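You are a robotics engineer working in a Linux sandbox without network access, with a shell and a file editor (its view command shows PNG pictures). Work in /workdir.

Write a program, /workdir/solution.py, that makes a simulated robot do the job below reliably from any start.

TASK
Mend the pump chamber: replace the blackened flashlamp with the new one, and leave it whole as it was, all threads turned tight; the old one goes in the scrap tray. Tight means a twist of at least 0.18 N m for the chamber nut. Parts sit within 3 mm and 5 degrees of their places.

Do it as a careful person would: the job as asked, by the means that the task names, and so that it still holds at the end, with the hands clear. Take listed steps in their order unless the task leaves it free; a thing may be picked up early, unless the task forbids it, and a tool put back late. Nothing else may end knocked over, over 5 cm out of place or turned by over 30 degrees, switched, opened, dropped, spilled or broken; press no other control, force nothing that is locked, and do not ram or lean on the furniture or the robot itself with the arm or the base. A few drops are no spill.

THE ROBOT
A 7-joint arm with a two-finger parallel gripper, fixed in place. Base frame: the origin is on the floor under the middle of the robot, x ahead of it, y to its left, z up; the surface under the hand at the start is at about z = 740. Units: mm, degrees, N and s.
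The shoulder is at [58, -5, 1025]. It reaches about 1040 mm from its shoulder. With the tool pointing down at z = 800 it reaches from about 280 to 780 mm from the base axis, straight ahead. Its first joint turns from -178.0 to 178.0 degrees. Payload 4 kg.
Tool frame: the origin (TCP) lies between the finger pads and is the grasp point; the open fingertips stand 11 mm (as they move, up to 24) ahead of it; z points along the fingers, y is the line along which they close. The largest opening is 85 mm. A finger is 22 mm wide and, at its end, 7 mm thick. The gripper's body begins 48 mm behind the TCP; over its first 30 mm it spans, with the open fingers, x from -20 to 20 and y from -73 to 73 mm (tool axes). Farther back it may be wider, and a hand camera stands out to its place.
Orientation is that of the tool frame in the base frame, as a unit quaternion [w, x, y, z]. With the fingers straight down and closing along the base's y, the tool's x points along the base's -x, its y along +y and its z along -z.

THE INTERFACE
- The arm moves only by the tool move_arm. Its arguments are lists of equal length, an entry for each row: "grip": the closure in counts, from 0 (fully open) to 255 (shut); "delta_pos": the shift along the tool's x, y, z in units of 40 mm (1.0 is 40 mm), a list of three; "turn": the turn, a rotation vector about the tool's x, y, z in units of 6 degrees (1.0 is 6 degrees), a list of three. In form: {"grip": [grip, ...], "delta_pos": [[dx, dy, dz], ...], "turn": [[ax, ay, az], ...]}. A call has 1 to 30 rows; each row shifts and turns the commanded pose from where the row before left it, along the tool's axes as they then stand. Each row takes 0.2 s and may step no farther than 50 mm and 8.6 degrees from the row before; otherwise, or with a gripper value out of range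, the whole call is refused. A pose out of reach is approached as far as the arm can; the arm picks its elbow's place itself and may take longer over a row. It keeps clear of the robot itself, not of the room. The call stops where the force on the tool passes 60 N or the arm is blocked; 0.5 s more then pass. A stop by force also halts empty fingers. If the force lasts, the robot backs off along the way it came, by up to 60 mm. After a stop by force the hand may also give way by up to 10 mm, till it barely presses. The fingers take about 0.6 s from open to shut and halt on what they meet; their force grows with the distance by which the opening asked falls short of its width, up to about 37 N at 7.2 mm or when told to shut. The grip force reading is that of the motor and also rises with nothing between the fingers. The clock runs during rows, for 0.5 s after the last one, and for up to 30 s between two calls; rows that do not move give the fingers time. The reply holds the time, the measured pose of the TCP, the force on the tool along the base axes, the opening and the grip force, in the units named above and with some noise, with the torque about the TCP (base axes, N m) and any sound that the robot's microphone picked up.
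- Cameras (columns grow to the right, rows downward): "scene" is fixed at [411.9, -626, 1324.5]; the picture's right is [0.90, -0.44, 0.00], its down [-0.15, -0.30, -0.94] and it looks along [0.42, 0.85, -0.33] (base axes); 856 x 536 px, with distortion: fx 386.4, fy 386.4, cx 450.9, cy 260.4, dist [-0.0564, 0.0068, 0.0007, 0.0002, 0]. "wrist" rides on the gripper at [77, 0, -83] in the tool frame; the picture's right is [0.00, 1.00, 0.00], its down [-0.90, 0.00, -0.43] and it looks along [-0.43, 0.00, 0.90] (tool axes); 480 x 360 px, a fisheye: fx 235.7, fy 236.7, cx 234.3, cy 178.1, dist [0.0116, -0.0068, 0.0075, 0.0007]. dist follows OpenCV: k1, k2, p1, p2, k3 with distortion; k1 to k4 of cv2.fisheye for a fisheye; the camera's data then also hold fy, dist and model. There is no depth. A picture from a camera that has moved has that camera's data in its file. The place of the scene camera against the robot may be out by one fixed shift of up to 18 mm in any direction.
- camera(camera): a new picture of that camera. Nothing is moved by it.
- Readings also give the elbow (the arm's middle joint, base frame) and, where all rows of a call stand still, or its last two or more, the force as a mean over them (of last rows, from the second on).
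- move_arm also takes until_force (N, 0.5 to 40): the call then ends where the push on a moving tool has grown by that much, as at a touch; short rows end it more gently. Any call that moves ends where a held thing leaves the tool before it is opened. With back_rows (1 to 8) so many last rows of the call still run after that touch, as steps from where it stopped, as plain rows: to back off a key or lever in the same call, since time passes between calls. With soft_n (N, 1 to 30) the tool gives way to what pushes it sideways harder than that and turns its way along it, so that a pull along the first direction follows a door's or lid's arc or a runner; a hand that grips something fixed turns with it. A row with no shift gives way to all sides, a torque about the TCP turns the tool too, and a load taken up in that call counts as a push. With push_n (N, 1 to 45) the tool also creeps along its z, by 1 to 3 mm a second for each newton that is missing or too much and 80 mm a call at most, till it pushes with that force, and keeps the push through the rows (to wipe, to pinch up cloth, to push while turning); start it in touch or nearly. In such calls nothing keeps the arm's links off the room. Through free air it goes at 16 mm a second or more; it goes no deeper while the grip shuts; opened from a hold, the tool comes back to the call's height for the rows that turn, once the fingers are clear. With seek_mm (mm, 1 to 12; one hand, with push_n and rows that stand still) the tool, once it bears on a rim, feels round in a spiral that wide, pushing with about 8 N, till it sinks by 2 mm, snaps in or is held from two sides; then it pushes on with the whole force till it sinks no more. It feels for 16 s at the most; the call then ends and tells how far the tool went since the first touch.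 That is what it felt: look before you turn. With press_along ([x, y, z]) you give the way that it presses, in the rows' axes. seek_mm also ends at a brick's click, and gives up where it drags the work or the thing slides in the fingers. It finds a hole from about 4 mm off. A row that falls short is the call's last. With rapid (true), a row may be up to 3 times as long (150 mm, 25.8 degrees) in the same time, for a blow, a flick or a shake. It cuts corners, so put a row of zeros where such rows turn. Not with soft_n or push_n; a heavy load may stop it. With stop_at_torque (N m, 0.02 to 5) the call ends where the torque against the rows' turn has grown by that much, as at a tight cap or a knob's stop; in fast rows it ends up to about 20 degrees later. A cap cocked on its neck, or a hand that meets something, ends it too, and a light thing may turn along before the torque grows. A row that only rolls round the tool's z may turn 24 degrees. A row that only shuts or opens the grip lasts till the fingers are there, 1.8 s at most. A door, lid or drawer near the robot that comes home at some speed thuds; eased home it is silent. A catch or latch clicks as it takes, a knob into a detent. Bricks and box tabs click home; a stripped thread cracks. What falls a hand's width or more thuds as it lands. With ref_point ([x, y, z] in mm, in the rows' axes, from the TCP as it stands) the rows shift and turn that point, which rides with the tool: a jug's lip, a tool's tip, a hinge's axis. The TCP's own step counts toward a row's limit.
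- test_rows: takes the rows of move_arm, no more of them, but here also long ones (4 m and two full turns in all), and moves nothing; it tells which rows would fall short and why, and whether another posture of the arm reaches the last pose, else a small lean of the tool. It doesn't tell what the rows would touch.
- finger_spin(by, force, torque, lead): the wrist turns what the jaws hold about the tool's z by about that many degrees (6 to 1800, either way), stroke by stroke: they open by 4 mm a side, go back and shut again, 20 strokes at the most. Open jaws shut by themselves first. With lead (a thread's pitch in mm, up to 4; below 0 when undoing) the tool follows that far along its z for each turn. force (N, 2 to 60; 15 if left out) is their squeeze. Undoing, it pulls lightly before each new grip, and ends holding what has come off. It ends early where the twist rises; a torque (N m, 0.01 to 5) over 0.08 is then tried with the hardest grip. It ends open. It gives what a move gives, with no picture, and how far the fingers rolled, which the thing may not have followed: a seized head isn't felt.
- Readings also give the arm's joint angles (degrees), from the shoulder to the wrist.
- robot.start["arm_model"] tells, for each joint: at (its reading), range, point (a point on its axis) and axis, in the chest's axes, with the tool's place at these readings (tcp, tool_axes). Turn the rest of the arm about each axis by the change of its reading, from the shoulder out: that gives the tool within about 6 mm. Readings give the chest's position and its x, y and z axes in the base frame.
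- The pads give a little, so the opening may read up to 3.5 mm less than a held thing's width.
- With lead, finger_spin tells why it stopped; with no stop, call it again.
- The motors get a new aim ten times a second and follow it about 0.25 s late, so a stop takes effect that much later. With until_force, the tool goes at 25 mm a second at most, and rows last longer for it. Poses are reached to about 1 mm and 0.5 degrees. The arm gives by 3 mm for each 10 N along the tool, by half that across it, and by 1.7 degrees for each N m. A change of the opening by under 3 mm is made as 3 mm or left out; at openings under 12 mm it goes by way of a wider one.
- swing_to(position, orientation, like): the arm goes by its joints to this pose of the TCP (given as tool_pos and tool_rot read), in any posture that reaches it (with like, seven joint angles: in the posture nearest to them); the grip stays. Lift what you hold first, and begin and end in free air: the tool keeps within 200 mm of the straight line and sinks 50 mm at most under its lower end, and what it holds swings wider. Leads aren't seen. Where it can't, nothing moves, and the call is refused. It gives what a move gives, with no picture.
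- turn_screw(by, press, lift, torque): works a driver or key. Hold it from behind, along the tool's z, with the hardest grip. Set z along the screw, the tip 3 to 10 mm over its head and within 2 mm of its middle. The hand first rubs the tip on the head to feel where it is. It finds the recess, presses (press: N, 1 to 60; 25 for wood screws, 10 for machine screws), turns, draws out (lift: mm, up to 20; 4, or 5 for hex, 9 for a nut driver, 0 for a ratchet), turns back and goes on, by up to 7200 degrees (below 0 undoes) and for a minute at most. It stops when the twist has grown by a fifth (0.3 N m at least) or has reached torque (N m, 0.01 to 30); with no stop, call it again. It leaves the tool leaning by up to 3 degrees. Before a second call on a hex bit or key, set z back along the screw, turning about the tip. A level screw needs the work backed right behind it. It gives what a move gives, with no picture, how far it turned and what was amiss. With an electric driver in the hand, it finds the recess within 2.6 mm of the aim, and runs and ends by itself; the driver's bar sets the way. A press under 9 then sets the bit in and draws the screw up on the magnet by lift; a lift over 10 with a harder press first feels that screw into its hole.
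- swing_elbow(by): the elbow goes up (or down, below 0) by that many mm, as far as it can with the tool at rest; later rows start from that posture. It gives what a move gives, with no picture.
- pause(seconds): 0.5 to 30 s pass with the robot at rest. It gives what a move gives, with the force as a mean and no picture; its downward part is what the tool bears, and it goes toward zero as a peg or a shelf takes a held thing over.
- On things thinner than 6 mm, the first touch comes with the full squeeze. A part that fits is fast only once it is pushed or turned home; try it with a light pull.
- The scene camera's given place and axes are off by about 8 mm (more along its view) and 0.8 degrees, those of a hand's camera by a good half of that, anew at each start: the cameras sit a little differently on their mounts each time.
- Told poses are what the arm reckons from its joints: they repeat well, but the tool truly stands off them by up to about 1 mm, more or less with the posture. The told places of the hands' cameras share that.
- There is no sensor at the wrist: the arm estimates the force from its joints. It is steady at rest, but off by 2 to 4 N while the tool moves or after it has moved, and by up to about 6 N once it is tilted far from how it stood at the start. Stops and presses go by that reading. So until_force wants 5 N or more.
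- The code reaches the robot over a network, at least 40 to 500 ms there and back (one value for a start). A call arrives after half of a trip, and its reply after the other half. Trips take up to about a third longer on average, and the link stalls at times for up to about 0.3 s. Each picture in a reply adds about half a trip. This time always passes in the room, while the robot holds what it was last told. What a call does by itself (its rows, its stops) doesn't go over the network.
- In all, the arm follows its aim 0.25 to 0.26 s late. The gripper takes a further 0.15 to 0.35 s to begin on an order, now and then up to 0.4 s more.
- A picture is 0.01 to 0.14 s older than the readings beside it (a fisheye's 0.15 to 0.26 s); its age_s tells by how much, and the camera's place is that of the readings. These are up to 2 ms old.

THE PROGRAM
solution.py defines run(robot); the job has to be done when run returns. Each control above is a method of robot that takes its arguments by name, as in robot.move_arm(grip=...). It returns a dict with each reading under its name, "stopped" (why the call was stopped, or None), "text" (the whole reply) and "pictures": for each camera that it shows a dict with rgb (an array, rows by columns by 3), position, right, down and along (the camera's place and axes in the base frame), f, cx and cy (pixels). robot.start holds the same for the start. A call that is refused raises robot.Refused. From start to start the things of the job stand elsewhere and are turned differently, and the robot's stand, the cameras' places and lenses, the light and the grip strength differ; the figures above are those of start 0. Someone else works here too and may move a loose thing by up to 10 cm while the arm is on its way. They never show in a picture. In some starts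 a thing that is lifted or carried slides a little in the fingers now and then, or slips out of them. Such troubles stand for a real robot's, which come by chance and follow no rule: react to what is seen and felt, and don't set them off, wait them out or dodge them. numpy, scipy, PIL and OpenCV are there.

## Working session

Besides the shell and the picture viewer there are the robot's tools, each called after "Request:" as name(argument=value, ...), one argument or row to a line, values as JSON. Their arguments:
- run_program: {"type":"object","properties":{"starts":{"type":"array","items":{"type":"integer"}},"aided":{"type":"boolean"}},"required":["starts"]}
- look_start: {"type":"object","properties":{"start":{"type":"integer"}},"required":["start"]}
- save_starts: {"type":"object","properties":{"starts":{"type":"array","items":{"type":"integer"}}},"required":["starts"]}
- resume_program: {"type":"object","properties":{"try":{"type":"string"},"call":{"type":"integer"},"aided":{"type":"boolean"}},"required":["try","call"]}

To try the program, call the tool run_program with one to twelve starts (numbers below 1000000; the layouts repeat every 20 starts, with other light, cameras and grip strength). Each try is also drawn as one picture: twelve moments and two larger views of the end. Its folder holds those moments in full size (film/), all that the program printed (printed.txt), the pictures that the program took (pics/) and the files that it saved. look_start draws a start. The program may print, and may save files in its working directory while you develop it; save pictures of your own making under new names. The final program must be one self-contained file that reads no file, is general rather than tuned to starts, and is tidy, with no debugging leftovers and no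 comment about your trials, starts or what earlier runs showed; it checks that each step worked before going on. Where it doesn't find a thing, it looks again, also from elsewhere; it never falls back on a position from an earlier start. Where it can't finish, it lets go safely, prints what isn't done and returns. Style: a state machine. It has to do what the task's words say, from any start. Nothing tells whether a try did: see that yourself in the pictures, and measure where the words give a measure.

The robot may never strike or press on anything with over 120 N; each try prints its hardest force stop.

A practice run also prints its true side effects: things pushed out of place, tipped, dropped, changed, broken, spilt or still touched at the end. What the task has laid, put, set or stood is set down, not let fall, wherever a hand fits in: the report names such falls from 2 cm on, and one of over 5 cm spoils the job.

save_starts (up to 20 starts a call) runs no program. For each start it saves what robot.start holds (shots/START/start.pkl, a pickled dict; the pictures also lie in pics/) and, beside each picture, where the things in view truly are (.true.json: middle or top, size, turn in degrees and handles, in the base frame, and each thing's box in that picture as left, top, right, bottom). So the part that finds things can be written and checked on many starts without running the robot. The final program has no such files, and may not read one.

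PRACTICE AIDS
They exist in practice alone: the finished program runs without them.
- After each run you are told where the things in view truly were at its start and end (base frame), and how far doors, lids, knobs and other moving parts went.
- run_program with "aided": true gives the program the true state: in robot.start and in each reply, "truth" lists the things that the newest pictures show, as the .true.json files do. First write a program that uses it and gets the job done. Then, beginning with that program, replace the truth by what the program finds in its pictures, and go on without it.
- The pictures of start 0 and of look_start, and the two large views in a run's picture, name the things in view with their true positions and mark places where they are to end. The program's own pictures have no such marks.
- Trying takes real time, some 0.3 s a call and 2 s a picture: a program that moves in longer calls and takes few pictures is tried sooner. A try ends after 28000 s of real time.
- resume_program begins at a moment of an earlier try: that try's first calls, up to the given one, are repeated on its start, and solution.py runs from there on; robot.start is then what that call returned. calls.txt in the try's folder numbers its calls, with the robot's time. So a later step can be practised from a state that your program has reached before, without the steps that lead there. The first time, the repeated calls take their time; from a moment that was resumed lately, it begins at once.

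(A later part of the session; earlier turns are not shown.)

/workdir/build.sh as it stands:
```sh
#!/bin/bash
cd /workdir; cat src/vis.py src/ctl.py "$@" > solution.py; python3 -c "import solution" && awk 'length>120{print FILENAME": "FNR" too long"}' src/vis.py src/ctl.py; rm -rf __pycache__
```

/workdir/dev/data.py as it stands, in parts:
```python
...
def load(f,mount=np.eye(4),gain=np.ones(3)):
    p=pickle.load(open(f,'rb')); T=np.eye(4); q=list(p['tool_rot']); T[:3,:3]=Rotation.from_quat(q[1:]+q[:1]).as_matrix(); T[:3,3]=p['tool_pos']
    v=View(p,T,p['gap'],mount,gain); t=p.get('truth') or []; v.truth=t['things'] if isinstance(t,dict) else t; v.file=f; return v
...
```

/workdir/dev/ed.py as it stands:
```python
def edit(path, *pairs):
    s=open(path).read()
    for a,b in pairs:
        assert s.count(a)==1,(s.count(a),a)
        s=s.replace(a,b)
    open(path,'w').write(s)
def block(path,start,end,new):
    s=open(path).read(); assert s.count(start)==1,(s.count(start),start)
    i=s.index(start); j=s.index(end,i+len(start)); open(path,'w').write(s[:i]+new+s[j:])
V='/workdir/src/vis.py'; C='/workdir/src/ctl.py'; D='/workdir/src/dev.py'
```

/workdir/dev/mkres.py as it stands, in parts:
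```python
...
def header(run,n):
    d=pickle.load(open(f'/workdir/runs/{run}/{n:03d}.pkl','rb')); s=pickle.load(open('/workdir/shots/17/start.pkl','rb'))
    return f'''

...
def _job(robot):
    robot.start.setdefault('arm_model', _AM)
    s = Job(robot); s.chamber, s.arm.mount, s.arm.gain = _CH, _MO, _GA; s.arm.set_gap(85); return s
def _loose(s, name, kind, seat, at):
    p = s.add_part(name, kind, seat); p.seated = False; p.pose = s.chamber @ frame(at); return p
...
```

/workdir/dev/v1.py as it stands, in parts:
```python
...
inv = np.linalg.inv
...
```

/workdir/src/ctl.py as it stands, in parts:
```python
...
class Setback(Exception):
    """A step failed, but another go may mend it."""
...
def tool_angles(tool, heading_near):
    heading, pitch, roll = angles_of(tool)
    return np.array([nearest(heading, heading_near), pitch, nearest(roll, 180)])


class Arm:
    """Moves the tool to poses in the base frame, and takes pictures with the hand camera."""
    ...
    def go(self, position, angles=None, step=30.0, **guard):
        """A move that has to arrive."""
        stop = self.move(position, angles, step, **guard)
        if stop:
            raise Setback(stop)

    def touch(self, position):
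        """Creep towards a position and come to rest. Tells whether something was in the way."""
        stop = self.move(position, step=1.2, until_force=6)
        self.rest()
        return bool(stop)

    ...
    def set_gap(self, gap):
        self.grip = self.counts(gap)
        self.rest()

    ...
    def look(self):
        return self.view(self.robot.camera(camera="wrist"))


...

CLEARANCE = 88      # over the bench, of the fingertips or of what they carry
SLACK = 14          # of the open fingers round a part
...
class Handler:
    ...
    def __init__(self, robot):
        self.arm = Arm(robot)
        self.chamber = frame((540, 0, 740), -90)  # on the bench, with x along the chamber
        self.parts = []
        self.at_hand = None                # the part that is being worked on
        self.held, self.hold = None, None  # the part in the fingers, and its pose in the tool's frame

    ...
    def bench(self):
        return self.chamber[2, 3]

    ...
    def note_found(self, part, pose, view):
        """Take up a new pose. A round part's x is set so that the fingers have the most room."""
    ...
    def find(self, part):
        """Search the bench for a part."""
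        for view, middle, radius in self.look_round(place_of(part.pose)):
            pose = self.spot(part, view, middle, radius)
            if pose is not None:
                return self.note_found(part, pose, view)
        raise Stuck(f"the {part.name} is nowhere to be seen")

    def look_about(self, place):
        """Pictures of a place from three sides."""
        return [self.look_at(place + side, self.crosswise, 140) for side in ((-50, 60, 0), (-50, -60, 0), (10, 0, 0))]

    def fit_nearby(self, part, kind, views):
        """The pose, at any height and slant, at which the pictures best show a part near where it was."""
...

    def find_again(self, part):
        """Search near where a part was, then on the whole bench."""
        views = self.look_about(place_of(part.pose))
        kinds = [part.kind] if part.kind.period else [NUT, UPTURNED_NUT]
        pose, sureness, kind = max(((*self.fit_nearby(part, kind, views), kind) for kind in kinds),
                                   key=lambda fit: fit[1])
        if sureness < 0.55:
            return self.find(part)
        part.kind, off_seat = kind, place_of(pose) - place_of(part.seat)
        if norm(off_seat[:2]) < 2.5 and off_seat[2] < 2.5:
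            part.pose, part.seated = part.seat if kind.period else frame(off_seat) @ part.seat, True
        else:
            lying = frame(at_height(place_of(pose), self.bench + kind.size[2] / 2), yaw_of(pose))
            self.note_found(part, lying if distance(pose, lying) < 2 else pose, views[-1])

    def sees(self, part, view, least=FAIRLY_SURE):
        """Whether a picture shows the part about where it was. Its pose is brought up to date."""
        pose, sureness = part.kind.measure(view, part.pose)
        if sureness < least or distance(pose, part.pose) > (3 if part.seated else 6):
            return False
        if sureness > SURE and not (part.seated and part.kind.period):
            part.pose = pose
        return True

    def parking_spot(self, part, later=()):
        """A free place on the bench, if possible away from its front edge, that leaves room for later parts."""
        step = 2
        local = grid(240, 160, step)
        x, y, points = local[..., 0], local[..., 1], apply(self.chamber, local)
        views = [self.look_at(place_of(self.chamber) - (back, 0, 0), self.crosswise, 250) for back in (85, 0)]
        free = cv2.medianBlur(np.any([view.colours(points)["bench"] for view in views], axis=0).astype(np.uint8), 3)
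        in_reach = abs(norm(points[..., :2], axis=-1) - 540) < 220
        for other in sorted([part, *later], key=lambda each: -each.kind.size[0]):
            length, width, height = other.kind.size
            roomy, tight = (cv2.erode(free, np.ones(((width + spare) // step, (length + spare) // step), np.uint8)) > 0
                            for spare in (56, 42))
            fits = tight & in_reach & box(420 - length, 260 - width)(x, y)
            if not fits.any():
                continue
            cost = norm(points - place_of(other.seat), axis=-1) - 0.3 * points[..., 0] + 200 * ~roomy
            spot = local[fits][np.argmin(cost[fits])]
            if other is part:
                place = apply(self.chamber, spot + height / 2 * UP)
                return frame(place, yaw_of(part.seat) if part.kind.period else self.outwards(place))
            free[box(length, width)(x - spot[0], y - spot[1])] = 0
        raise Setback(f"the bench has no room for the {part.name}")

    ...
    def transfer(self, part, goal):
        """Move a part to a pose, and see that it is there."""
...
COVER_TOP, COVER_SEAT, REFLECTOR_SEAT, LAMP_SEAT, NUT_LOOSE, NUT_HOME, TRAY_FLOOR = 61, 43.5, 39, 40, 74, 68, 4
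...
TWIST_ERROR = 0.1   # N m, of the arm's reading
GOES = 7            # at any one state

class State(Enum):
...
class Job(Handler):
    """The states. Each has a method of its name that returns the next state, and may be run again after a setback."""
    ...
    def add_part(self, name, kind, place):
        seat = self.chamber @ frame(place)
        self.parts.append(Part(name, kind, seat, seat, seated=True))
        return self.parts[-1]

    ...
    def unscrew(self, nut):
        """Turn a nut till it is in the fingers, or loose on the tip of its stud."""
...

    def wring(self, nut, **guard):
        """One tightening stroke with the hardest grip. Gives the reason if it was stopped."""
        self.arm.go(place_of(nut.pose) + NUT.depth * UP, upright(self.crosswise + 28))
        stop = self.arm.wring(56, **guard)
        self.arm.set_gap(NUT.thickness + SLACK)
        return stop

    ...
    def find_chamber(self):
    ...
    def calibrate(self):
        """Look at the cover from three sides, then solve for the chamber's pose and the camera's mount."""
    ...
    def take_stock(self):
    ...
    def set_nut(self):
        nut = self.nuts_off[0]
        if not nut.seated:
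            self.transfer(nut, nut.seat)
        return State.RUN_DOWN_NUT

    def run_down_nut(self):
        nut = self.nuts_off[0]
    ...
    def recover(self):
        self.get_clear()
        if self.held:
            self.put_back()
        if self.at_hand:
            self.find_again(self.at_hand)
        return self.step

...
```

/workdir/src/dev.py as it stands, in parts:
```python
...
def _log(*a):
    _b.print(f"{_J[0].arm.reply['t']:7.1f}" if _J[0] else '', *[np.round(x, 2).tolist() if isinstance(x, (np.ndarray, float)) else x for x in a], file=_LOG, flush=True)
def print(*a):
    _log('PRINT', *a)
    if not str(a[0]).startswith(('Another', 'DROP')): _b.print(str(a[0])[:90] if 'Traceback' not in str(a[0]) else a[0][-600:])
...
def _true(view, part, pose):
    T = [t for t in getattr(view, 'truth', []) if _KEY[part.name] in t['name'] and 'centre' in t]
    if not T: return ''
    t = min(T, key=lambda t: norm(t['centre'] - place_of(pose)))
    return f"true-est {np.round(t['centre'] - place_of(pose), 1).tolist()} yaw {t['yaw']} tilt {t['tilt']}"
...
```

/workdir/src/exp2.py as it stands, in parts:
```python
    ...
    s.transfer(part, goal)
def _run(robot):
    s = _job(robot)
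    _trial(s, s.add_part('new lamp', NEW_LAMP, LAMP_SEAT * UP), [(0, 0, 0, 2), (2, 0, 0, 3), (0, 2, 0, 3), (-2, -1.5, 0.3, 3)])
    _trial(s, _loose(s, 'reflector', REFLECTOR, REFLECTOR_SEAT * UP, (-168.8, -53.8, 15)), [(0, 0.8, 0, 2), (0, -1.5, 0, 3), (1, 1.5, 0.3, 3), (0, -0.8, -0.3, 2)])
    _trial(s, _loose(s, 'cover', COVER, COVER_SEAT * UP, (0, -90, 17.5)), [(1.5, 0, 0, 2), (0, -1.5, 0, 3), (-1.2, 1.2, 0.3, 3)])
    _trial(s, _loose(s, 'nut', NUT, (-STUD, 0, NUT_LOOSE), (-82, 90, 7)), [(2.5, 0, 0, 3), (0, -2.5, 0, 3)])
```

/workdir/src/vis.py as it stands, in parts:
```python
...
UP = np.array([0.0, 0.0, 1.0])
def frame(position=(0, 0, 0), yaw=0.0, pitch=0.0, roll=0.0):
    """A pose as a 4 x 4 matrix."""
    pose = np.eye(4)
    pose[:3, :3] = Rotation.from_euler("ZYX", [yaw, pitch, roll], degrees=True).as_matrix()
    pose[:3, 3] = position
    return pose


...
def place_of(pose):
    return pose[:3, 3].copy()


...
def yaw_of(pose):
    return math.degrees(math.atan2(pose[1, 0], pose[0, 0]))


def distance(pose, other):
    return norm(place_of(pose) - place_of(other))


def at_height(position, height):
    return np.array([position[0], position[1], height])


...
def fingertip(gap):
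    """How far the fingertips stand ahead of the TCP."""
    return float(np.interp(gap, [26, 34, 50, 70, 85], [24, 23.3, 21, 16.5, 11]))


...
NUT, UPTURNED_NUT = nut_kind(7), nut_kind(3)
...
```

```bash
cd /workdir; for s in 45 48 49; do echo "== $s"; grep -B4 -A12 "STOP stopped" runs/032_start$s/log.txt | cut -c1-190; done; grep -h RUBTEST runs/032_*/log.txt | head -8; grep -h "END" runs/032_start45/log.txt
```

```text
== 45
  455.2 spin -1080.0 ('', 760.0) [540.2, 110.9, 830.2] 38.4 0.0
  526.2 spin -1080.0 ('', 760.0) [539.8, 110.9, 832.5] 38.4 0.1
  595.2 STOP it has come off its thread and is still held
  595.2 spin -892.0 ('it has come off its thread and is still held', 760.0) [539.5, 110.8, 840.3] 25.5 39.7
  597.0 STOP stopped in row 4: the held thing left the tool; the commanded pose is now the measured one
  597.0 PRINT Another go to take off the nuts: stopped in row 4: the held thing left the tool; the commanded pose is now the measured one
  616.6 nearby nut (7,) #28 [-80.98, -0.11, 73.78] [-0.0, 1.14, -0.39] q 0.94 true-est [0.2, 0.2, 0.5] yaw 30.0 tilt 0
  616.6 nearby nut (3,) #28 [-81.0, -0.04, 77.62] [0.0, 1.53, -0.32] q 0.6 true-est [0.1, 0.2, -3.3] yaw 30.0 tilt 0
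  616.6 STATE -> REMOVE_NUT
  623.0 park nut [-160.0, 102.0, 7.0]
  636.4 touch True [-0.41, -0.01, 26.1] [0.2, 0.2, -0.3]
  641.8 touch True [-0.41, -0.31, 26.2] [0.8, -0.1, -0.1]
  643.7 felt 820.8 81.1
  647.5 sees approach nut seated #31 True q 0.98 shift [0.27, -0.49] true-est [-0.1, 0.7, 0.2] yaw 30.0 tilt 0
  652.3 sees approach nut seated #32 True q 0.95 shift [-0.07, 0.06] true-est [-0.0, 0.6, 0.2] yaw 30.0 tilt 0
  683.5 spin -252.0 ('', 252.0) [540.1, 111.1, 835.5] 38.4 0.1
  692.8 sees approach nut loose #33 True q 0.98 shift [-0.12, -0.43] true-est [0.1, 1.0, -0.5] yaw 32.0 tilt 0
== 48
  796.8 STATE -> FIT_REFLECTOR
  805.1 sees approach reflector loose #62 True q 0.99 shift [-0.05, 0.06] true-est [-0.4, 0.2, 0.1] yaw -90.0 tilt 0
  813.2 sees approach reflector loose #63 True q 0.96 shift [-0.1, 0.22] true-est [-0.3, -0.0, 0.1] yaw -90.0 tilt 0
  815.7 sees pick_up reflector loose #64 True q 0.96 shift [-0.03, -0.05] true-est [-0.2, 0.0, 0.1] yaw -90.0 tilt 0
  820.1 STOP stopped in row 6: the held thing left the tool; the commanded pose is now the measured one
  820.1 PRINT Another go to put back the reflector: stopped in row 6: the held thing left the tool; the commanded pose is now the measured one
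  833.5 nearby reflector (15, 0) #67 [-39.66, 83.36, 14.74] [93.26, -0.29, 5.86] q 0.92 true-est [1.5, 0.6, 0.4] yaw -87.0 tilt 0
  833.5 found reflector #67 [-39.66, 83.36, 15.0] -86.74 true-est [1.5, 0.6, 0.1] yaw -87.0 tilt 0
  833.5 STATE -> FIT_REFLECTOR
  841.1 sees approach reflector loose #68 True q 0.99 shift [1.51, 0.28] true-est [0.0, 0.4, 0.1] yaw -87.0 tilt 0
  849.1 sees approach reflector loose #69 True q 0.96 shift [-0.25, 0.29] true-est [0.3, 0.1, 0.1] yaw -87.0 tilt 0
  851.2 sees pick_up reflector loose #70 True q 0.96 shift [0.32, -0.01] true-est [-0.1, 0.1, 0.1] yaw -87.0 tilt 0
  856.6 hold reflector #71 [-0.49, 16.8] pitch 0.0 z 103.0 None true-est [0.0, -0.4, 0.1] yaw -86.0 tilt 0
  859.2 hold reflector #72 [-0.49, 16.8] pitch 0.0 z 103.8 None true-est [-0.5, -0.5, 0.3] yaw -90.0 tilt 0
  870.9 touch True [0.63, -0.49, 14.1] [-1.0, -0.9, 0.1]
  870.9 hold reflector #73 [-0.49, 16.8] pitch 0.0 z 39.1 None true-est [-0.7, -0.3, -0.0] yaw -90.0 tilt 0
  870.9 hold reflector #74 [-0.49, 16.8] pitch 0.0 z 39.1 None true-est [-0.7, -0.3, -0.0] yaw -90.0 tilt 0
== 49
  821.9 STATE -> FIT_COVER
  826.3 sees approach cover loose #71 True q 1.0 shift [-0.17, 0.09] true-est [0.2, 0.3, 0.0] yaw -90.0 tilt 0
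  833.5 sees approach cover loose #72 True q 1.0 shift [0.04, 0.11] true-est [0.2, 0.2, 0.0] yaw -90.0 tilt 0
  835.7 sees pick_up cover loose #73 True q 1.0 shift [-0.2, -0.07] true-est [0.4, 0.3, 1.0] yaw -90.0 tilt 0
  839.6 STOP stopped in row 6: the held thing left the tool; the commanded pose is now the measured one
  839.6 PRINT Another go to put back the cover: stopped in row 6: the held thing left the tool; the commanded pose is now the measured one
  851.5 nearby cover (17.5,) #76 [-6.31, -108.58, 17.37] [88.79, 0.05, 0.03] q 1.0 true-est [0.4, -0.5, 0.1] yaw -91.0 tilt 0
  851.5 found cover #76 [-6.31, -108.58, 17.5] -91.21 true-est [0.4, -0.5, 0.0] yaw -91.0 tilt 0
  851.5 STATE -> FIT_COVER
  859.6 sees approach cover loose #77 True q 1.0 shift [0.11, 0.2] true-est [0.3, -0.7, 0.0] yaw -91.0 tilt 0
  866.9 sees approach cover loose #78 True q 1.0 shift [0.17, -0.28] true-est [0.1, -0.5, 0.0] yaw -91.0 tilt 0
  868.8 sees pick_up cover loose #79 True q 1.0 shift [0.29, 0.43] true-est [-0.2, 0.1, 1.0] yaw -91.0 tilt 0
  873.6 hold cover #80 [-0.21, 19.6] pitch 0.0 z 105.5 None true-est [0.3, 0.4, 1.0] yaw -91.0 tilt 0
  876.1 hold cover #81 [-0.21, 19.6] pitch 0.0 z 105.0 None true-est [-0.0, -0.2, 0.5] yaw -90.0 tilt 0
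  888.2 touch True [0.4, 0.07, 13.9] [-1.1, 0.1, 0.3]
  888.2 hold cover #82 [-0.21, 19.6] pitch 0.0 z 43.4 None true-est [0.4, -0.2, 1.1] yaw -90.0 tilt 0
  888.2 hold cover #83 [-0.21, 19.6] pitch 0.0 z 43.4 None true-est [0.4, -0.2, 1.1] yaw -90.0 tilt 0
  795.7 RUBTEST new lamp [0.1, 1.7, 5.9]
  852.3 RUBTEST reflector [0.8, 1.0, 6.1]
  925.3 RUBTEST cover [4.9, -0.6, 1.4]
  993.4 RUBTEST nut [0.1, 2.0, 7.8]
 1259.6 RUBTEST nut [-4.4, -0.1, 8.8]
  952.9 RUBTEST new lamp [-0.3, 0.2, 6.7]
 1010.8 RUBTEST reflector [1.2, -0.7, 7.0]
 1092.5 RUBTEST cover [-2.0, -1.1, 7.5]
 1819.7 END chamber cover [-0.18, 0.13, 43.3] -90.0 0
 1819.7 END chamber nut [-81.18, 0.08, 68.3] 13.0 0
 1819.7 END chamber nut [80.82, 0.17, 68.3] 20.0 0
 1819.7 END blackened flashlamp [-277.19, 24.98, 10.3] -54.0 24
 1819.7 END scrap tray [-275.19, 23.98, 11.3] -54.0 0
```

View /workdir/runs/032_start49/film.png

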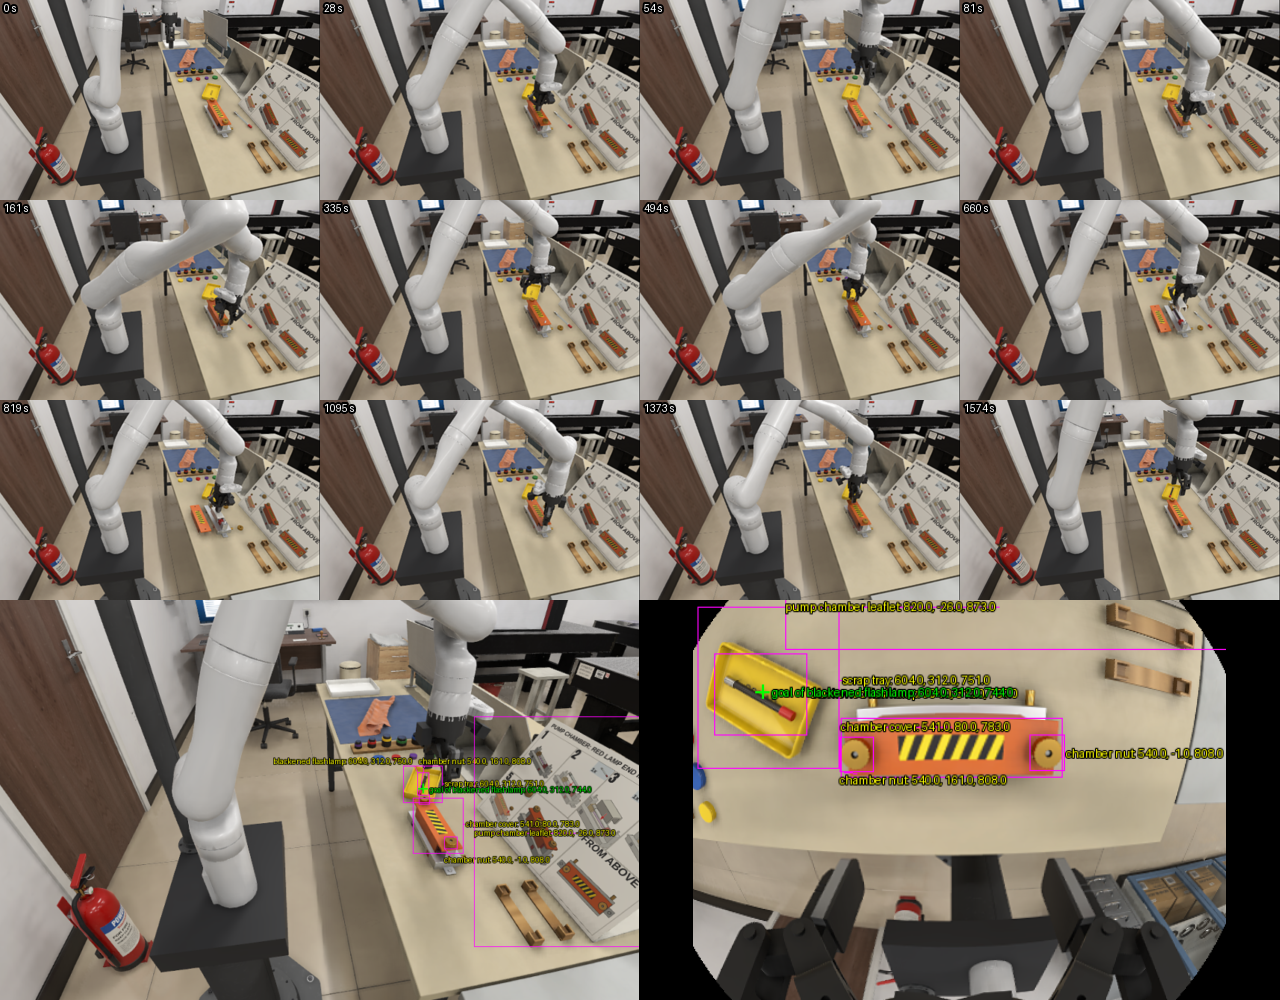

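```bash
cd /workdir; cat dev/mkres.py; grep -l "nut.*tilt 1[78][0-9]" runs/*/log.txt; for f in $(grep -l "nut.*tilt 1[78][0-9]" runs/*/log.txt); do echo == $f; grep -m2 -B3 "nut.*tilt 1[78][0-9]" $f | cut -c1-170; grep -m1 " cal " $f; done; cat src/drop.py; python3 - <<'E'
import pickle,numpy as np
s=pickle.load(open('/workdir/shots/0/start.pkl','rb')); m=s['arm_model']
for k in m: print(k,np.round(m[k],1).tolist() if not isinstance(m[k],str) else m[k])
E
```

```text
import pickle, numpy as np
def header(run,n):
    d=pickle.load(open(f'/workdir/runs/{run}/{n:03d}.pkl','rb')); s=pickle.load(open('/workdir/shots/17/start.pkl','rb'))
    return f'''

_CH=np.array({d["chamber"].tolist()}); _MO=np.array({d["mount"].tolist()}); _GA=np.array({d["gain"].tolist()})
_AM={ {k:np.array(v).tolist() for k,v in s["arm_model"].items()} }
def _job(robot):
    robot.start.setdefault('arm_model', _AM)
    s = Job(robot); s.chamber, s.arm.mount, s.arm.gain = _CH, _MO, _GA; s.arm.set_gap(85); return s
def _loose(s, name, kind, seat, at):
    p = s.add_part(name, kind, seat); p.seated = False; p.pose = s.chamber @ frame(at); return p
'''
runs/027_start17/log.txt
runs/029_start17/log.txt
runs/030_start1/log.txt
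runs/030_start28/log.txt
== runs/027_start17/log.txt
  859.3 sees pick_up nut loose #98 True q 0.88 shift [-0.13, -0.38] true-est [-0.3, 0.1, 0.0] yaw -122.0 tilt 0
  869.6 PRINT DROP nut lift 30.6 ([61, 96, 7], 103.0, 180)
  869.6 PRINT Another go to set the nuts on their studs: drop
  876.5 sees approach nut loose #99 False q 0.21 shift [-3.72, -0.25] true-est [6.1, 38.8, -58.0] yaw 103.0 tilt 180
  884.0 found nut #102 [60.8, 96.52, 2.78] -0.06 true-est [-1.0, -0.5, 4.2] yaw 103.0 tilt 180
   44.1 cal [2.26, -4.34, -2.6] [440.52, 30.45, 740.0] -90.06 [1.0, 1.0, 1.0]
== runs/029_start17/log.txt
  879.1 sees approach nut loose #1 True q 0.86 shift [0.99, -0.02] true-est [-1.4, -0.3, 0.0] yaw 103.0 tilt 180
  887.9 sees approach nut loose #2 True q 0.9 shift [-0.43, -0.14] true-est [-1.0, -0.2, 0.0] yaw 103.0 tilt 180
== runs/030_start1/log.txt
  260.4 sees pick_up nut loose #21 True q 1.0 shift [-0.13, -0.04] true-est [-0.6, 0.4, -0.3] yaw 15.0 tilt 0
  272.2 PRINT DROP nut mid 1.0 ([170, -136, 7], 180.0, 180)
  272.2 PRINT Another go to take off the nuts: drop
  284.3 nearby nut (7,) #24 [164.26, -78.82, 55.14] [0.0, -2.84, 2.78] q 0.25 true-est [-57.4, -5.6, -47.7] yaw 180.0 tilt 180
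  284.3 nearby nut (3,) #24 [81.59, 36.02, 21.3] [0.0, -0.79, 8.23] q 0.37 true-est [-36.2, 162.6, 47.1] yaw -90.0 tilt 0
  286.6 found nut #25 [168.88, -125.37, 7.0] 35.36 true-est [-10.9, -1.0, 0.4] yaw 180.0 tilt 180
   44.4 cal [-0.2, -1.97, -11.13] [490.14, -20.06, 739.6] -89.97 [1.0, 1.0, 1.0]
== runs/030_start28/log.txt
 1188.0 sees pick_up nut loose #122 True q 0.99 shift [-0.46, 0.73] true-est [-1.0, 0.4, -0.4] yaw -43.0 tilt 0
 1191.9 STOP stopped in row 7: the held thing left the tool; the commanded pose is now the measured one
 1191.9 PRINT Another go to set the nuts on their studs: stopped in row 7: the held thing left the tool; the commanded pose is now the measured one
 1202.7 nearby nut (7,) #125 [-99.75, 52.75, 3.1] [0.0, 0.37, -0.7] q 0.77 true-est [-0.7, -0.2, 3.5] yaw -49.0 tilt 180
 1202.7 nearby nut (3,) #125 [-99.75, 52.76, 6.77] [0.0, 0.74, -0.96] q 0.95 true-est [-0.7, -0.2, -0.2] yaw -49.0 tilt 180
   43.2 cal [-1.89, -5.39, -6.02] [540.49, 79.71, 740.4] -90.24 [1.0, 1.0, 1.0]


# ---- practice only: let parts fall on purpose to exercise the recovery
_RNG = np.random.default_rng(int(_time.time() * 1e6) % 2**32); _DROPS = [0]
_lower = Handler.lower
def _lower2(s, goal):
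    a, part = s.arm, s.held
    if _RNG.random() < P_DROP.get(part.name, 0.3) and _DROPS[0] < 6:
        _DROPS[0] += 1; mode = _RNG.choice(['lift', 'mid', 'down'], p=[0.55, 0.2, 0.25]); pos, ang = s.tool_for(goal)
        if mode == 'lift': h = _RNG.uniform(5, 40); a.go(a.position + h * UP, step=10)
        elif mode == 'mid': h = _RNG.uniform(0, 1); s.rise(); s.travel(a.position + h * at_height(pos - a.position, 0), a.heading + h * (ang[0] - a.heading))
        else: h = _RNG.uniform(15, 45); s.travel(pos, ang[0]); a.move(pos + h * UP, ang, step=5, until_force=8)
        a.set_gap(part.kind.thickness + 4); a.go(a.position + 15 * UP); a.set_gap(0); a.rest(5)
        T = a.robot.camera(camera='scene').get('truth') + a.robot.camera(camera='wrist').get('truth')
        T = [t for t in T if _KEY[part.name] in t['name'] and 'centre' in t]
        t = min(T, key=lambda t: norm((t['centre'] - a.position)[:2])) if T else None
        print('DROP', part.name, mode, round(h, 1), t and (np.round(apply(inv(s.chamber), t['centre'])).astype(int).tolist(), t['yaw'], t['tilt']))
        raise Setback('drop')
    return _lower(s, goal)
Handler.lower = _lower2
def _fast_turn(s, nut, rise):
    a, way = s.arm, math.copysign(1, rise); n = math.ceil(abs(rise) / (200 / 360)) + 1
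    for i in range(n):
        a.send([(0, 0, 0, 0, 0, (a.heading + way * 100) / 10)] * 10 + [np.zeros(6)] * 4); a.rebase(); a.move(place_of(nut.pose) + (NUT.depth + 1) * UP, upright(-way * 100)); a.set_gap(0)
        a.send([(0, 0, -way * 0.055, 0, 0, -way * 20)] * 10 + [np.zeros(6)] * 2); a.set_gap(40); a.rebase(); nut.pose = frame(rise / n * UP) @ nut.pose
Job.turn_nut = _fast_turn
P_DROP = {'nut': 0.2, 'cover': 0.3, 'reflector': 0.4, 'old lamp': 0.5, 'new lamp': 0.5}
at [-21.6, 35.4, -55.0, 78.5, 28.8, 80.4, 147.2]
range [[-175.0, 175.0], [-126.0, 126.0], [-175.0, 175.0], [2.0, 145.0], [-175.0, 175.0], [-117.0, 117.0], [-175.0, 175.0]]
point [[60.0, 0.0, -128.4], [58.0, -5.0, 0.0], [169.0, -55.7, 171.5], [279.8, -95.5, 346.0], [449.9, 21.1, 314.9], [537.6, 77.9, 297.6], [537.9, 78.2, 130.2]]
axis [[0.0, 0.0, 1.0], [0.4, 0.9, 0.0], [-0.5, 0.2, -0.8], [-0.4, 0.8, 0.5], [-0.8, -0.5, 0.2], [-0.5, 0.8, -0.0], [-0.0, -0.0, 1.0]]Traceback (most recent call last):
  File "<stdin>", line 3, in <module>
    return _wrapfunc(a, 'round', decimals=decimals, out=out)
    return _wrapit(obj, method, *args, **kwds)
    result = getattr(arr, method)(*args, **kwds)
numpy._core._exceptions._UFuncOutputCastingError: Cannot cast ufunc 'multiply' output from dtype('float64') to dtype('bool') with casting rule 'same_kind'
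```

```bash
cd /workdir; grep -h "PRINT DROP" runs/*/log.txt | cut -c20- | sed 's/(\[//; s/\],//; s/[,)]//g' | awk '{print}' | sort | awk '{printf "%s; ", $0} END {print ""}'; grep -n "left the tool" runs/030_start28/calls.txt | head; awk '$0 ~ /119[0-9]\./' runs/030_start28/calls.txt | head -8 | cut -c1-160; grep -h "park nut" runs/030_start28/log.txt
```

```text
cover down 32.7 1 -89 17 -84.0 0; cover lift 30.1 55 99 17 -93.0 0; cover mid 0.2 None; cover mid 0.8 2 87 18 -96.0 0; new lamp down 19.7 -1 0 40 -90.0 11; new lamp down 39.4 1 0 40 -90.0 14; new lamp lift 10.6 98 88 6 -136.0 7; new lamp lift 14.5 178 -74 6 -116.0 8; new lamp lift 15.8 0 1 40 -90.0 11; new lamp lift 19.6 -25 125 6 81.0 76; new lamp lift 20.7 301 -4 6 135.0 1; new lamp lift 8.8 179 -74 6 -116.0 11; new lamp mid 0.2 47 91 18 171.0 34; new lamp mid 0.3 138 56 6 -104.0 177; new lamp mid 0.3 15 95 6 -89.0 7; new lamp mid 0.7 8 72 6 -90.0 100; new lamp mid 0.8 -15 67 20 -30.0 127; nut down 33.3 159 -2 7 -165.0 0; nut down 39.9 84 -78 7 -79.0 0; nut lift 12.1 80 0 74 159.0 0; nut lift 16.9 81 0 74 -44.0 0; nut lift 21.7 80 0 74 -169.0 0; nut lift 24.8 -31 73 7 88.0 0; nut lift 25.8 80 -1 74 165.0 0; nut lift 27.6 -81 0 74 -32.0 0; nut lift 27.6 81 0 74 16.0 0; nut lift 30.6 61 96 7 103.0 180; nut lift 39.3 30 73 7 87.0 0; nut lift 39.3 81 0 74 -172.0 0; nut lift 39.8 81 0 74 28.0 0; nut mid 0.2 -285 7 7 -62.0 180; nut mid 0.5 -242 3 8 -169.0 0; nut mid 0.7 -139 22 7 -55.0 0; nut mid 1.0 170 -136 7 180.0 180; old lamp down 20.4 -245 82 10 -107.0 4; old lamp down 26.3 -246 82 10 -107.0 15; old lamp down 34.7 None; old lamp down 37.7 -284 118 10 -72.0 5; old lamp lift 11.1 0 0 40 -90.0 11; old lamp lift 27.8 0 -1 40 -90.0 3; old lamp lift 30.8 0 0 40 -90.0 34; old lamp lift 35.1 -285 118 10 -72.0 29; old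 lamp lift 38.5 0 0 40 -90.0 79; old lamp lift 38.8 -1 2 41 -90.0 55; old lamp lift 5.7 -246 78 10 -107.0 48; old lamp mid 0.2 -246 79 10 -107.0 35; old lamp mid 0.9 -242 91 10 -108.0 23; reflector down 16.3 -2 75 15 -91.0 0; reflector down 28.4 166 -48 15 -87.0 0; reflector down 30.4 4 2 40 -90.0 0; reflector down 39.1 -17 -79 16 -91.0 0; reflector lift 11.9 -104 -322 -679 65.0 180; reflector lift 14.7 -52 98 15 -94.0 0; reflector lift 15.1 -1 0 39 -90.0 0; reflector lift 16.0 -169 -53 15 -90.0 0; reflector lift 16.7 1 0 39 -90.0 0; reflector lift 17.9 -5 0 39 -90.0 0; reflector lift 19.7 -2 5 40 -88.0 8; reflector lift 22.4 -92 -98 16 -91.0 0; reflector lift 26.9 1 0 39 -90.0 0; reflector lift 29.6 None; reflector lift 32.5 -52 99 15 -93.0 0; reflector lift 32.7 -6 0 39 -90.0 0; reflector mid 0.1 -144 -43 14 -96.0 0; reflector mid 0.2 -1 59 15 -93.0 0; reflector mid 0.2 None; reflector mid 0.5 0 -136 15 -83.0 180; 
636 1190.2 s move_arm
637 1191.9 s move_arm
638 1193.7 s move_arm
639 1195.0 s move_arm
640 1197.0 s move_arm
641 1199.0 s move_arm
642 1199.0 s camera
   57.9 park nut [130.0, 74.0, 7.0]
  268.4 park nut [-130.0, 74.0, 7.0]
```

```bash
cd /workdir/dev && cp ../src/ctl.py ../src/ctl_v3.py && cp ../src/vis.py ../src/vis_v3.py && python3 - <<'E'
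from ed import *
block(C,'    def find_again(self, part):','    def sees(self','''    def find_nearby(self, part):
        """Search near where a part was, in any attitude. Tells whether it was found."""
        views = self.look_about(place_of(part.pose))
        kinds = [part.kind] if part.kind.period else [NUT, UPTURNED_NUT]
        pose, sureness, kind = max(((*self.fit_nearby(part, kind, views), kind) for kind in kinds),
                                   key=lambda fit: fit[1])
        if sureness < 0.55:
            return False
        part.kind, off_seat = kind, place_of(pose) - place_of(part.seat)
        if norm(off_seat[:2]) < 2.5 and off_seat[2] < 2.5:
            part.pose, part.seated = part.seat if kind.period else frame(off_seat) @ part.seat, True
        else:
            lying = frame(at_height(place_of(pose), self.bench + kind.size[2] / 2), yaw_of(pose))
            self.note_found(part, lying if distance(pose, lying) < 2 else pose, views[-1])
        return True

    def find_again(self, part):
        """Search near where a part was, then on the whole bench."""
        if not self.find_nearby(part):
            self.find(part)
            self.find_nearby(part)

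''')
edit(C,('''    def wring(self, nut, **guard):''','''    def turn_over(self, nut):
        """Right an upturned nut on top of the cover, by two quarter turns between which it stands on its rim."""
        def leaning(lean, rise, shift=0):
            tool = place @ frame(rise * UP, pitch=lean) @ frame((shift, 0, fingertip(0) - 1.7), roll=180)
            return place_of(tool), tool_angles(tool, 0)

        arm, end = self.arm, math.copysign(1, (inv(self.chamber) @ nut.seat)[0, 3])
        self.transfer(nut, self.chamber @ frame((48 * end, 0, NUT_HOME), 90 - 90 * end))
        self.at_hand, place, on_rim = nut, nut.pose, (NUT.size[0] - NUT.size[2]) / 2
        for before, after, shift in (0, on_rim, -4), (on_rim, 0, 4):
            arm.go(*leaning(0, 10), step=10)
            arm.go(*leaning(45, 14, shift))
            arm.touch(leaning(45, before, shift)[0])
            arm.set_gap(0)
            if abs(arm.gap - NUT.thickness) > 3.5:
                raise Setback("the fingers did not shut on the upturned nut")
            arm.go(*leaning(45, 25, shift), step=6)
            arm.go(*leaning(-45, 25, shift))
            arm.touch(leaning(-45, after - 1, shift)[0])
            arm.set_gap(NUT.thickness + SLACK)
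            arm.go(*leaning(-45, 14, shift), step=6)
        self.find_again(nut)

    def wring(self, nut, **guard):'''),
('''        nut = self.nuts_off[0]
        if not nut.seated:
''','''        nut = self.nuts_off[0]
        if nut.kind is UPTURNED_NUT:
            self.turn_over(nut)
            return State.SET_NUT
        if not nut.seated:
'''),
('GOES = 7  ','GOES = 8  '),
('''        self.chamber = frame((540, 0, 740), -90)  # on the bench, with x along the chamber
''','''        self.chamber = frame(WORKSPACE)    # once it is found: on the bench, with x along the chamber
'''),
('''CLEARANCE = 88 ''','''WORKSPACE = 540, 0, 740  # the middle of the arm's reach, at about the height of the bench
CLEARANCE = 88 '''),
('axis=-1) - 540) < 220','axis=-1) - WORKSPACE[0]) < 220'),
)
from mkres import header
open('/workdir/src/exp3.py','w').write(header('030_start28',125)+'''
def _run(robot):
    s=_job(robot); n=_loose(s,'nut',NUT,(-81,0,74),(-130,74,7)); o=s.add_part('nut',NUT,(81,0,68)); s.find_again(n)
    _sg=Arm.set_gap
    def sg(a,g):
        _sg(a,g); v=a.look(); _log('gap',g,a.gap,f'#{v.n}',a.reply['ft_force'],_true(v,n,n.pose),a.reply['joint angles'])
    Arm.set_gap=sg
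    print(n.kind.levels); s.turn_over(n); print('after',n.kind.levels, n.pose[:3,3]); s.transfer(n,n.seat)
''')
E
cd ..; grep -n "crosswise\|lengthwise" src/ctl.py | sed -n 1,40p | cut -c1-140 | grep -n "lookouts\|spot_cover"; ./build.sh src/dev.py src/exp3.py
```

```text
10:640:                cover = self.spot_cover(self.look_at(place_of(cover), self.lengthwise, 250), 200)
```

Request:
resume_program(
  try="030_start28",
  call=641,
  aided=true,
)

```text
start 28: the program ran to its end; ended at 1332 s after 93 calls; force stops 0; side effects: none; picture: runs/033_start28/film.png
truly, at the start (base frame, mm): new flashlamp middle [650.0, 23.0, 746.0], turned 147.0 degrees; chamber cover middle [540.0, 80.0, 783.0], turned -90.0 degrees; chamber nut middle [540.0, 161.0, 808.0], turned -90.0 degrees; chamber nut middle [540.0, -1.0, 808.0], turned -90.0 degrees; scrap tray top [624.0, 354.0, 744.0], turned -83.0 degrees
truly, at the end (base frame, mm): chamber cover middle [540.0, 80.0, 783.0], turned -90.0 degrees; chamber nut middle [540.0, 161.0, 814.0], turned -143.0 degrees; chamber nut middle [540.0, -1.0, 808.0], turned -18.0 degrees; blackened flashlamp middle [624.0, 354.0, 750.0], turned -83.0 degrees; scrap tray top [624.0, 354.0, 744.0], turned -83.0 degrees; scrap tray middle [624.0, 354.0, 751.0], turned -83.0 degrees; blue lens cap middle [509.0, 492.0, 746.0], turned -90.0 degrees; red lens cap middle [573.0, 492.0, 746.0], turned -90.0 degrees; pump chamber leaflet middle [845.0, -32.0, 873.0], turned -90.0 degrees; yellow lens cap middle [445.0, 492.0, 746.0], turned -90.0 degrees; purple lens cap middle [637.0, 492.0, 746.0], turned -90.0 degrees; green lens cap middle [701.0, 492.0, 746.0], turned -90.0 degrees; microscope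 leaflet middle [851.0, 410.0, 873.0], turned 90.0 degrees
(3,)
after
```

```bash
cd /workdir; cut -c1-200 runs/033_start28/log.txt | grep -v END
```

```text
 1204.8 nearby nut (7,) #3 [-99.8, 52.86, 2.49] [0.0, -1.26, 0.63] q 0.83 true-est [-0.8, -0.3, 4.1] yaw -49.0 tilt 180
 1204.8 nearby nut (3,) #3 [-99.65, 52.74, 5.97] [-0.0, 0.35, 0.4] q 0.96 true-est [-0.7, -0.1, 0.6] yaw -49.0 tilt 180
 1204.8 found nut #3 [-99.65, 52.74, 7.0] 20.19 true-est [-0.7, -0.1, -0.4] yaw -49.0 tilt 180
 1204.8 PRINT (3,)
 1209.4 gap 40 39.6 #4 [1.3, 2.3, 1.0] true-est [-0.7, -0.1, -0.4] yaw -49.0 tilt 180 [37.6, 47.9, 36.3, 77.8, -29.2, 63.6, 22.6]
 1209.4 sees approach nut loose #5 True q 0.89 shift [0.58, 0.2] true-est [-1.2, -0.3, -0.4] yaw -49.0 tilt 180
 1218.1 sees approach nut loose #6 True q 0.78 shift [-0.24, 0.02] true-est [-1.0, -0.3, -0.4] yaw -49.0 tilt 180
 1219.8 gap 0 26.0 #7 [3.5, 0.4, -1.4] true-est [0.0, -0.3, -0.4] yaw -50.0 tilt 180 [35.8, 54.9, 32.9, 81.0, -33.7, 53.8, 26.1]
 1219.8 sees pick_up nut loose #8 True q 0.79 shift [1.14, -0.47] true-est [-1.1, 0.1, -0.4] yaw -50.0 tilt 180
 1224.7 hold nut #9 [-1.57, 18.89] pitch 0.0 z 94.41 None true-est [-1.0, 0.5, 0.2] yaw -50.0 tilt 179
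 1227.8 hold nut #10 [-1.57, 18.89] pitch 0.0 z 94.21 None true-est [-0.7, -0.2, -0.6] yaw 20.0 tilt 180
 1234.9 touch True [-0.8, -0.28, 13.71] [2.7, 2.4, 1.1]
 1234.9 hold nut #11 [-1.57, 18.89] pitch 0.0 z 67.71 None true-est [-0.8, -0.4, -0.1] yaw 20.0 tilt 180
 1234.9 lower nut True dz -0.29
 1236.6 gap 40 39.6 #12 [2.8, 2.5, 1.1] true-est [-0.8, -0.4, -0.1] yaw 20.0 tilt 180 [26.5, 40.1, 18.5, 93.9, -15.6, 48.8, 88.1]
 1239.8 sees transfer nut loose #13 True q 0.97 shift [-0.81, -0.48] true-est [-0.9, -0.2, -0.4] yaw 20.0 tilt 180
 1248.1 touch False [0.26, 0.53, 0.5] [1.5, 2.3, 1.7]
 1249.9 gap 0 26.0 #14 [1.3, 2.5, 1.9] true-est [0.1, -0.2, -0.4] yaw 20.0 tilt 180 [53.8, 61.9, 35.8, 72.3, 7.6, 75.4, 57.9]
 1261.0 touch False [0.1, 0.37, 1.16] [1.2, -0.2, 3.3]
 1262.5 gap 40 40.7 #15 [1.4, -1.5, 3.7] true-est [7.1, 0.8, 5.6] yaw 0.0 tilt 90 [-17.3, 48.5, -6.8, 97.2, -48.0, 56.9, 137.3]
 1272.2 touch False [-0.06, 0.27, 0.26] [3.0, 1.8, 1.9]
 1273.8 gap 0 25.6 #16 [3.0, 0.1, 3.0] true-est [-0.9, 0.8, 5.6] yaw 1.0 tilt 90 [54.6, 62.6, 37.4, 71.3, 5.9, 76.2, 59.0]
 1285.7 touch False [0.47, -0.19, 1.8] [1.1, 0.6, 3.3]
 1287.2 gap 40 40.5 #17 [-0.4, -1.5, 4.5] true-est [0.1, 0.8, -0.4] yaw 7.0 tilt 0 [-16.4, 48.7, -6.2, 97.1, -48.7, 57.4, 137.5]
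 1296.1 gap 85 85.3 #18 [0.6, -0.4, 1.2] true-est [0.1, 0.8, -0.4] yaw 7.0 tilt 0 [62.4, 37.6, 57.5, 104.5, -37.1, 59.0, 10.1]
 1299.7 nearby nut (7,) #21 [-48.06, -0.78, 67.83] [0.0, 0.49, 1.72] q 0.98 true-est [0.1, 0.2, -0.2] yaw 7.0 tilt 0
 1299.7 nearby nut (3,) #21 [-47.95, -0.76, 71.65] [0.0, 1.6, 1.88] q 0.65 true-est [0.1, 0.3, -4.0] yaw 7.0 tilt 0
 1299.7 found nut #21 [-48.06, -0.78, 67.83] 59.74 true-est [0.1, 0.2, -0.2] yaw 7.0 tilt 0
 1299.7 PRINT after (7,) [539.91, 127.77, 808.23]
 1305.2 gap 40 39.6 #22 [0.2, 0.1, -0.6] true-est [0.1, 0.2, -0.2] yaw 7.0 tilt 0 [38.0, 41.1, 38.1, 93.1, -29.1, 56.3, 69.4]
 1305.2 sees approach nut loose #23 True q 0.95 shift [0.32, -0.08] true-est [-0.2, 0.3, -0.2] yaw 7.0 tilt 0
 1309.3 sees approach nut loose #24 True q 0.88 shift [0.28, -0.2] true-est [-0.5, 0.5, -0.2] yaw 7.0 tilt 0
 1311.0 gap 0 25.6 #25 [1.7, 0.7, 2.0] true-est [-1.5, 0.5, -0.2] yaw 7.0 tilt 0 [35.3, 42.7, 35.4, 94.6, -31.6, 53.2, 72.1]
 1311.0 sees pick_up nut loose #26 True q 0.85 shift [-0.42, 0.32] true-est [-1.1, 0.2, -0.2] yaw 7.0 tilt 0
 1314.7 hold nut #27 [0.8, 19.79] pitch 0.0 z 95.23 None true-est [-0.2, -0.2, 0.4] yaw 7.0 tilt 0
 1320.2 hold nut #28 [0.8, 19.79] pitch 0.0 z 95.61 None true-est [-0.4, 0.4, -0.0] yaw -143.0 tilt 2
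 1327.1 touch True [-0.44, -0.1, 13.71] [0.6, 0.9, 0.4]
 1327.1 hold nut #29 [0.8, 19.79] pitch 0.0 z 73.71 None true-est [-0.4, 0.3, -0.1] yaw -143.0 tilt 0
 1327.1 hold nut #30 [0.8, 19.79] pitch 0.0 z 73.71 None true-est [-0.4, 0.3, -0.1] yaw -143.0 tilt 0
 1327.1 lower nut True dz -0.29
 1328.8 gap 40 40.5 #31 [1.3, 1.1, 1.0] true-est [-0.4, 0.3, -0.1] yaw -143.0 tilt 0 [55.2, 57.9, 70.6, 92.2, -56.7, 72.7, -64.4]
 1332.0 sees transfer nut seated #32 True q 0.98 shift [-0.52, 0.14] true-est [-0.3, 0.2, -0.4] yaw -143.0 tilt 0
```

```bash
cd /workdir; for i in $(seq 0 19); do python3 - $i <<'E'
import json,glob,sys
i=sys.argv[1]
for f in glob.glob(f'/workdir/shots/{i}/**/*scene*.true.json',recursive=True):
    T=json.load(open(f)); T=T['things'] if isinstance(T,dict) else T
    print(i,[t['centre'][:2] for t in T if t['name']=='chamber cover'],end='; ')
E
done
cat > src/exp3.py <<'E'


def _run(robot):
    s=Job(robot); s.find_chamber(); s.calibrate(); s.take_stock()
    for n in s.nuts:
        s.unscrew(n)
        for k in range(2):
            try: s.turn_over(n)
            except Setback as e: print('SETBACK '+str(e)); s.recover()
            print(f'{n.kind.levels} '+_true(s.arm.lastview,n,n.pose))
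        s.transfer(n,n.seat)
E
./build.sh src/dev.py src/exp3.py
```

```text
0 [[440.0, -20.0]]; 1 [[490.0, -20.0]]; 2 [[490.0, -20.0]]; 3 [[540.0, -20.0]]; 4 [[490.0, -20.0]]; 5 [[540.0, 30.0]]; 6 [[590.0, 30.0]]; 7 [[540.0, -20.0]]; 8 [[540.0, 80.0]]; 9 [[540.0, 80.0]]; 10 [[540.0, -20.0]]; 11 [[640.0, -70.0]]; 12 [[540.0, -70.0]]; 13 [[440.0, 30.0]]; 14 [[590.0, 30.0]]; 15 [[540.0, -20.0]]; 16 [[490.0, -20.0]]; 17 [[440.0, 30.0]]; 18 [[440.0, -20.0]]; 19 [[540.0, -70.0]]; 
```

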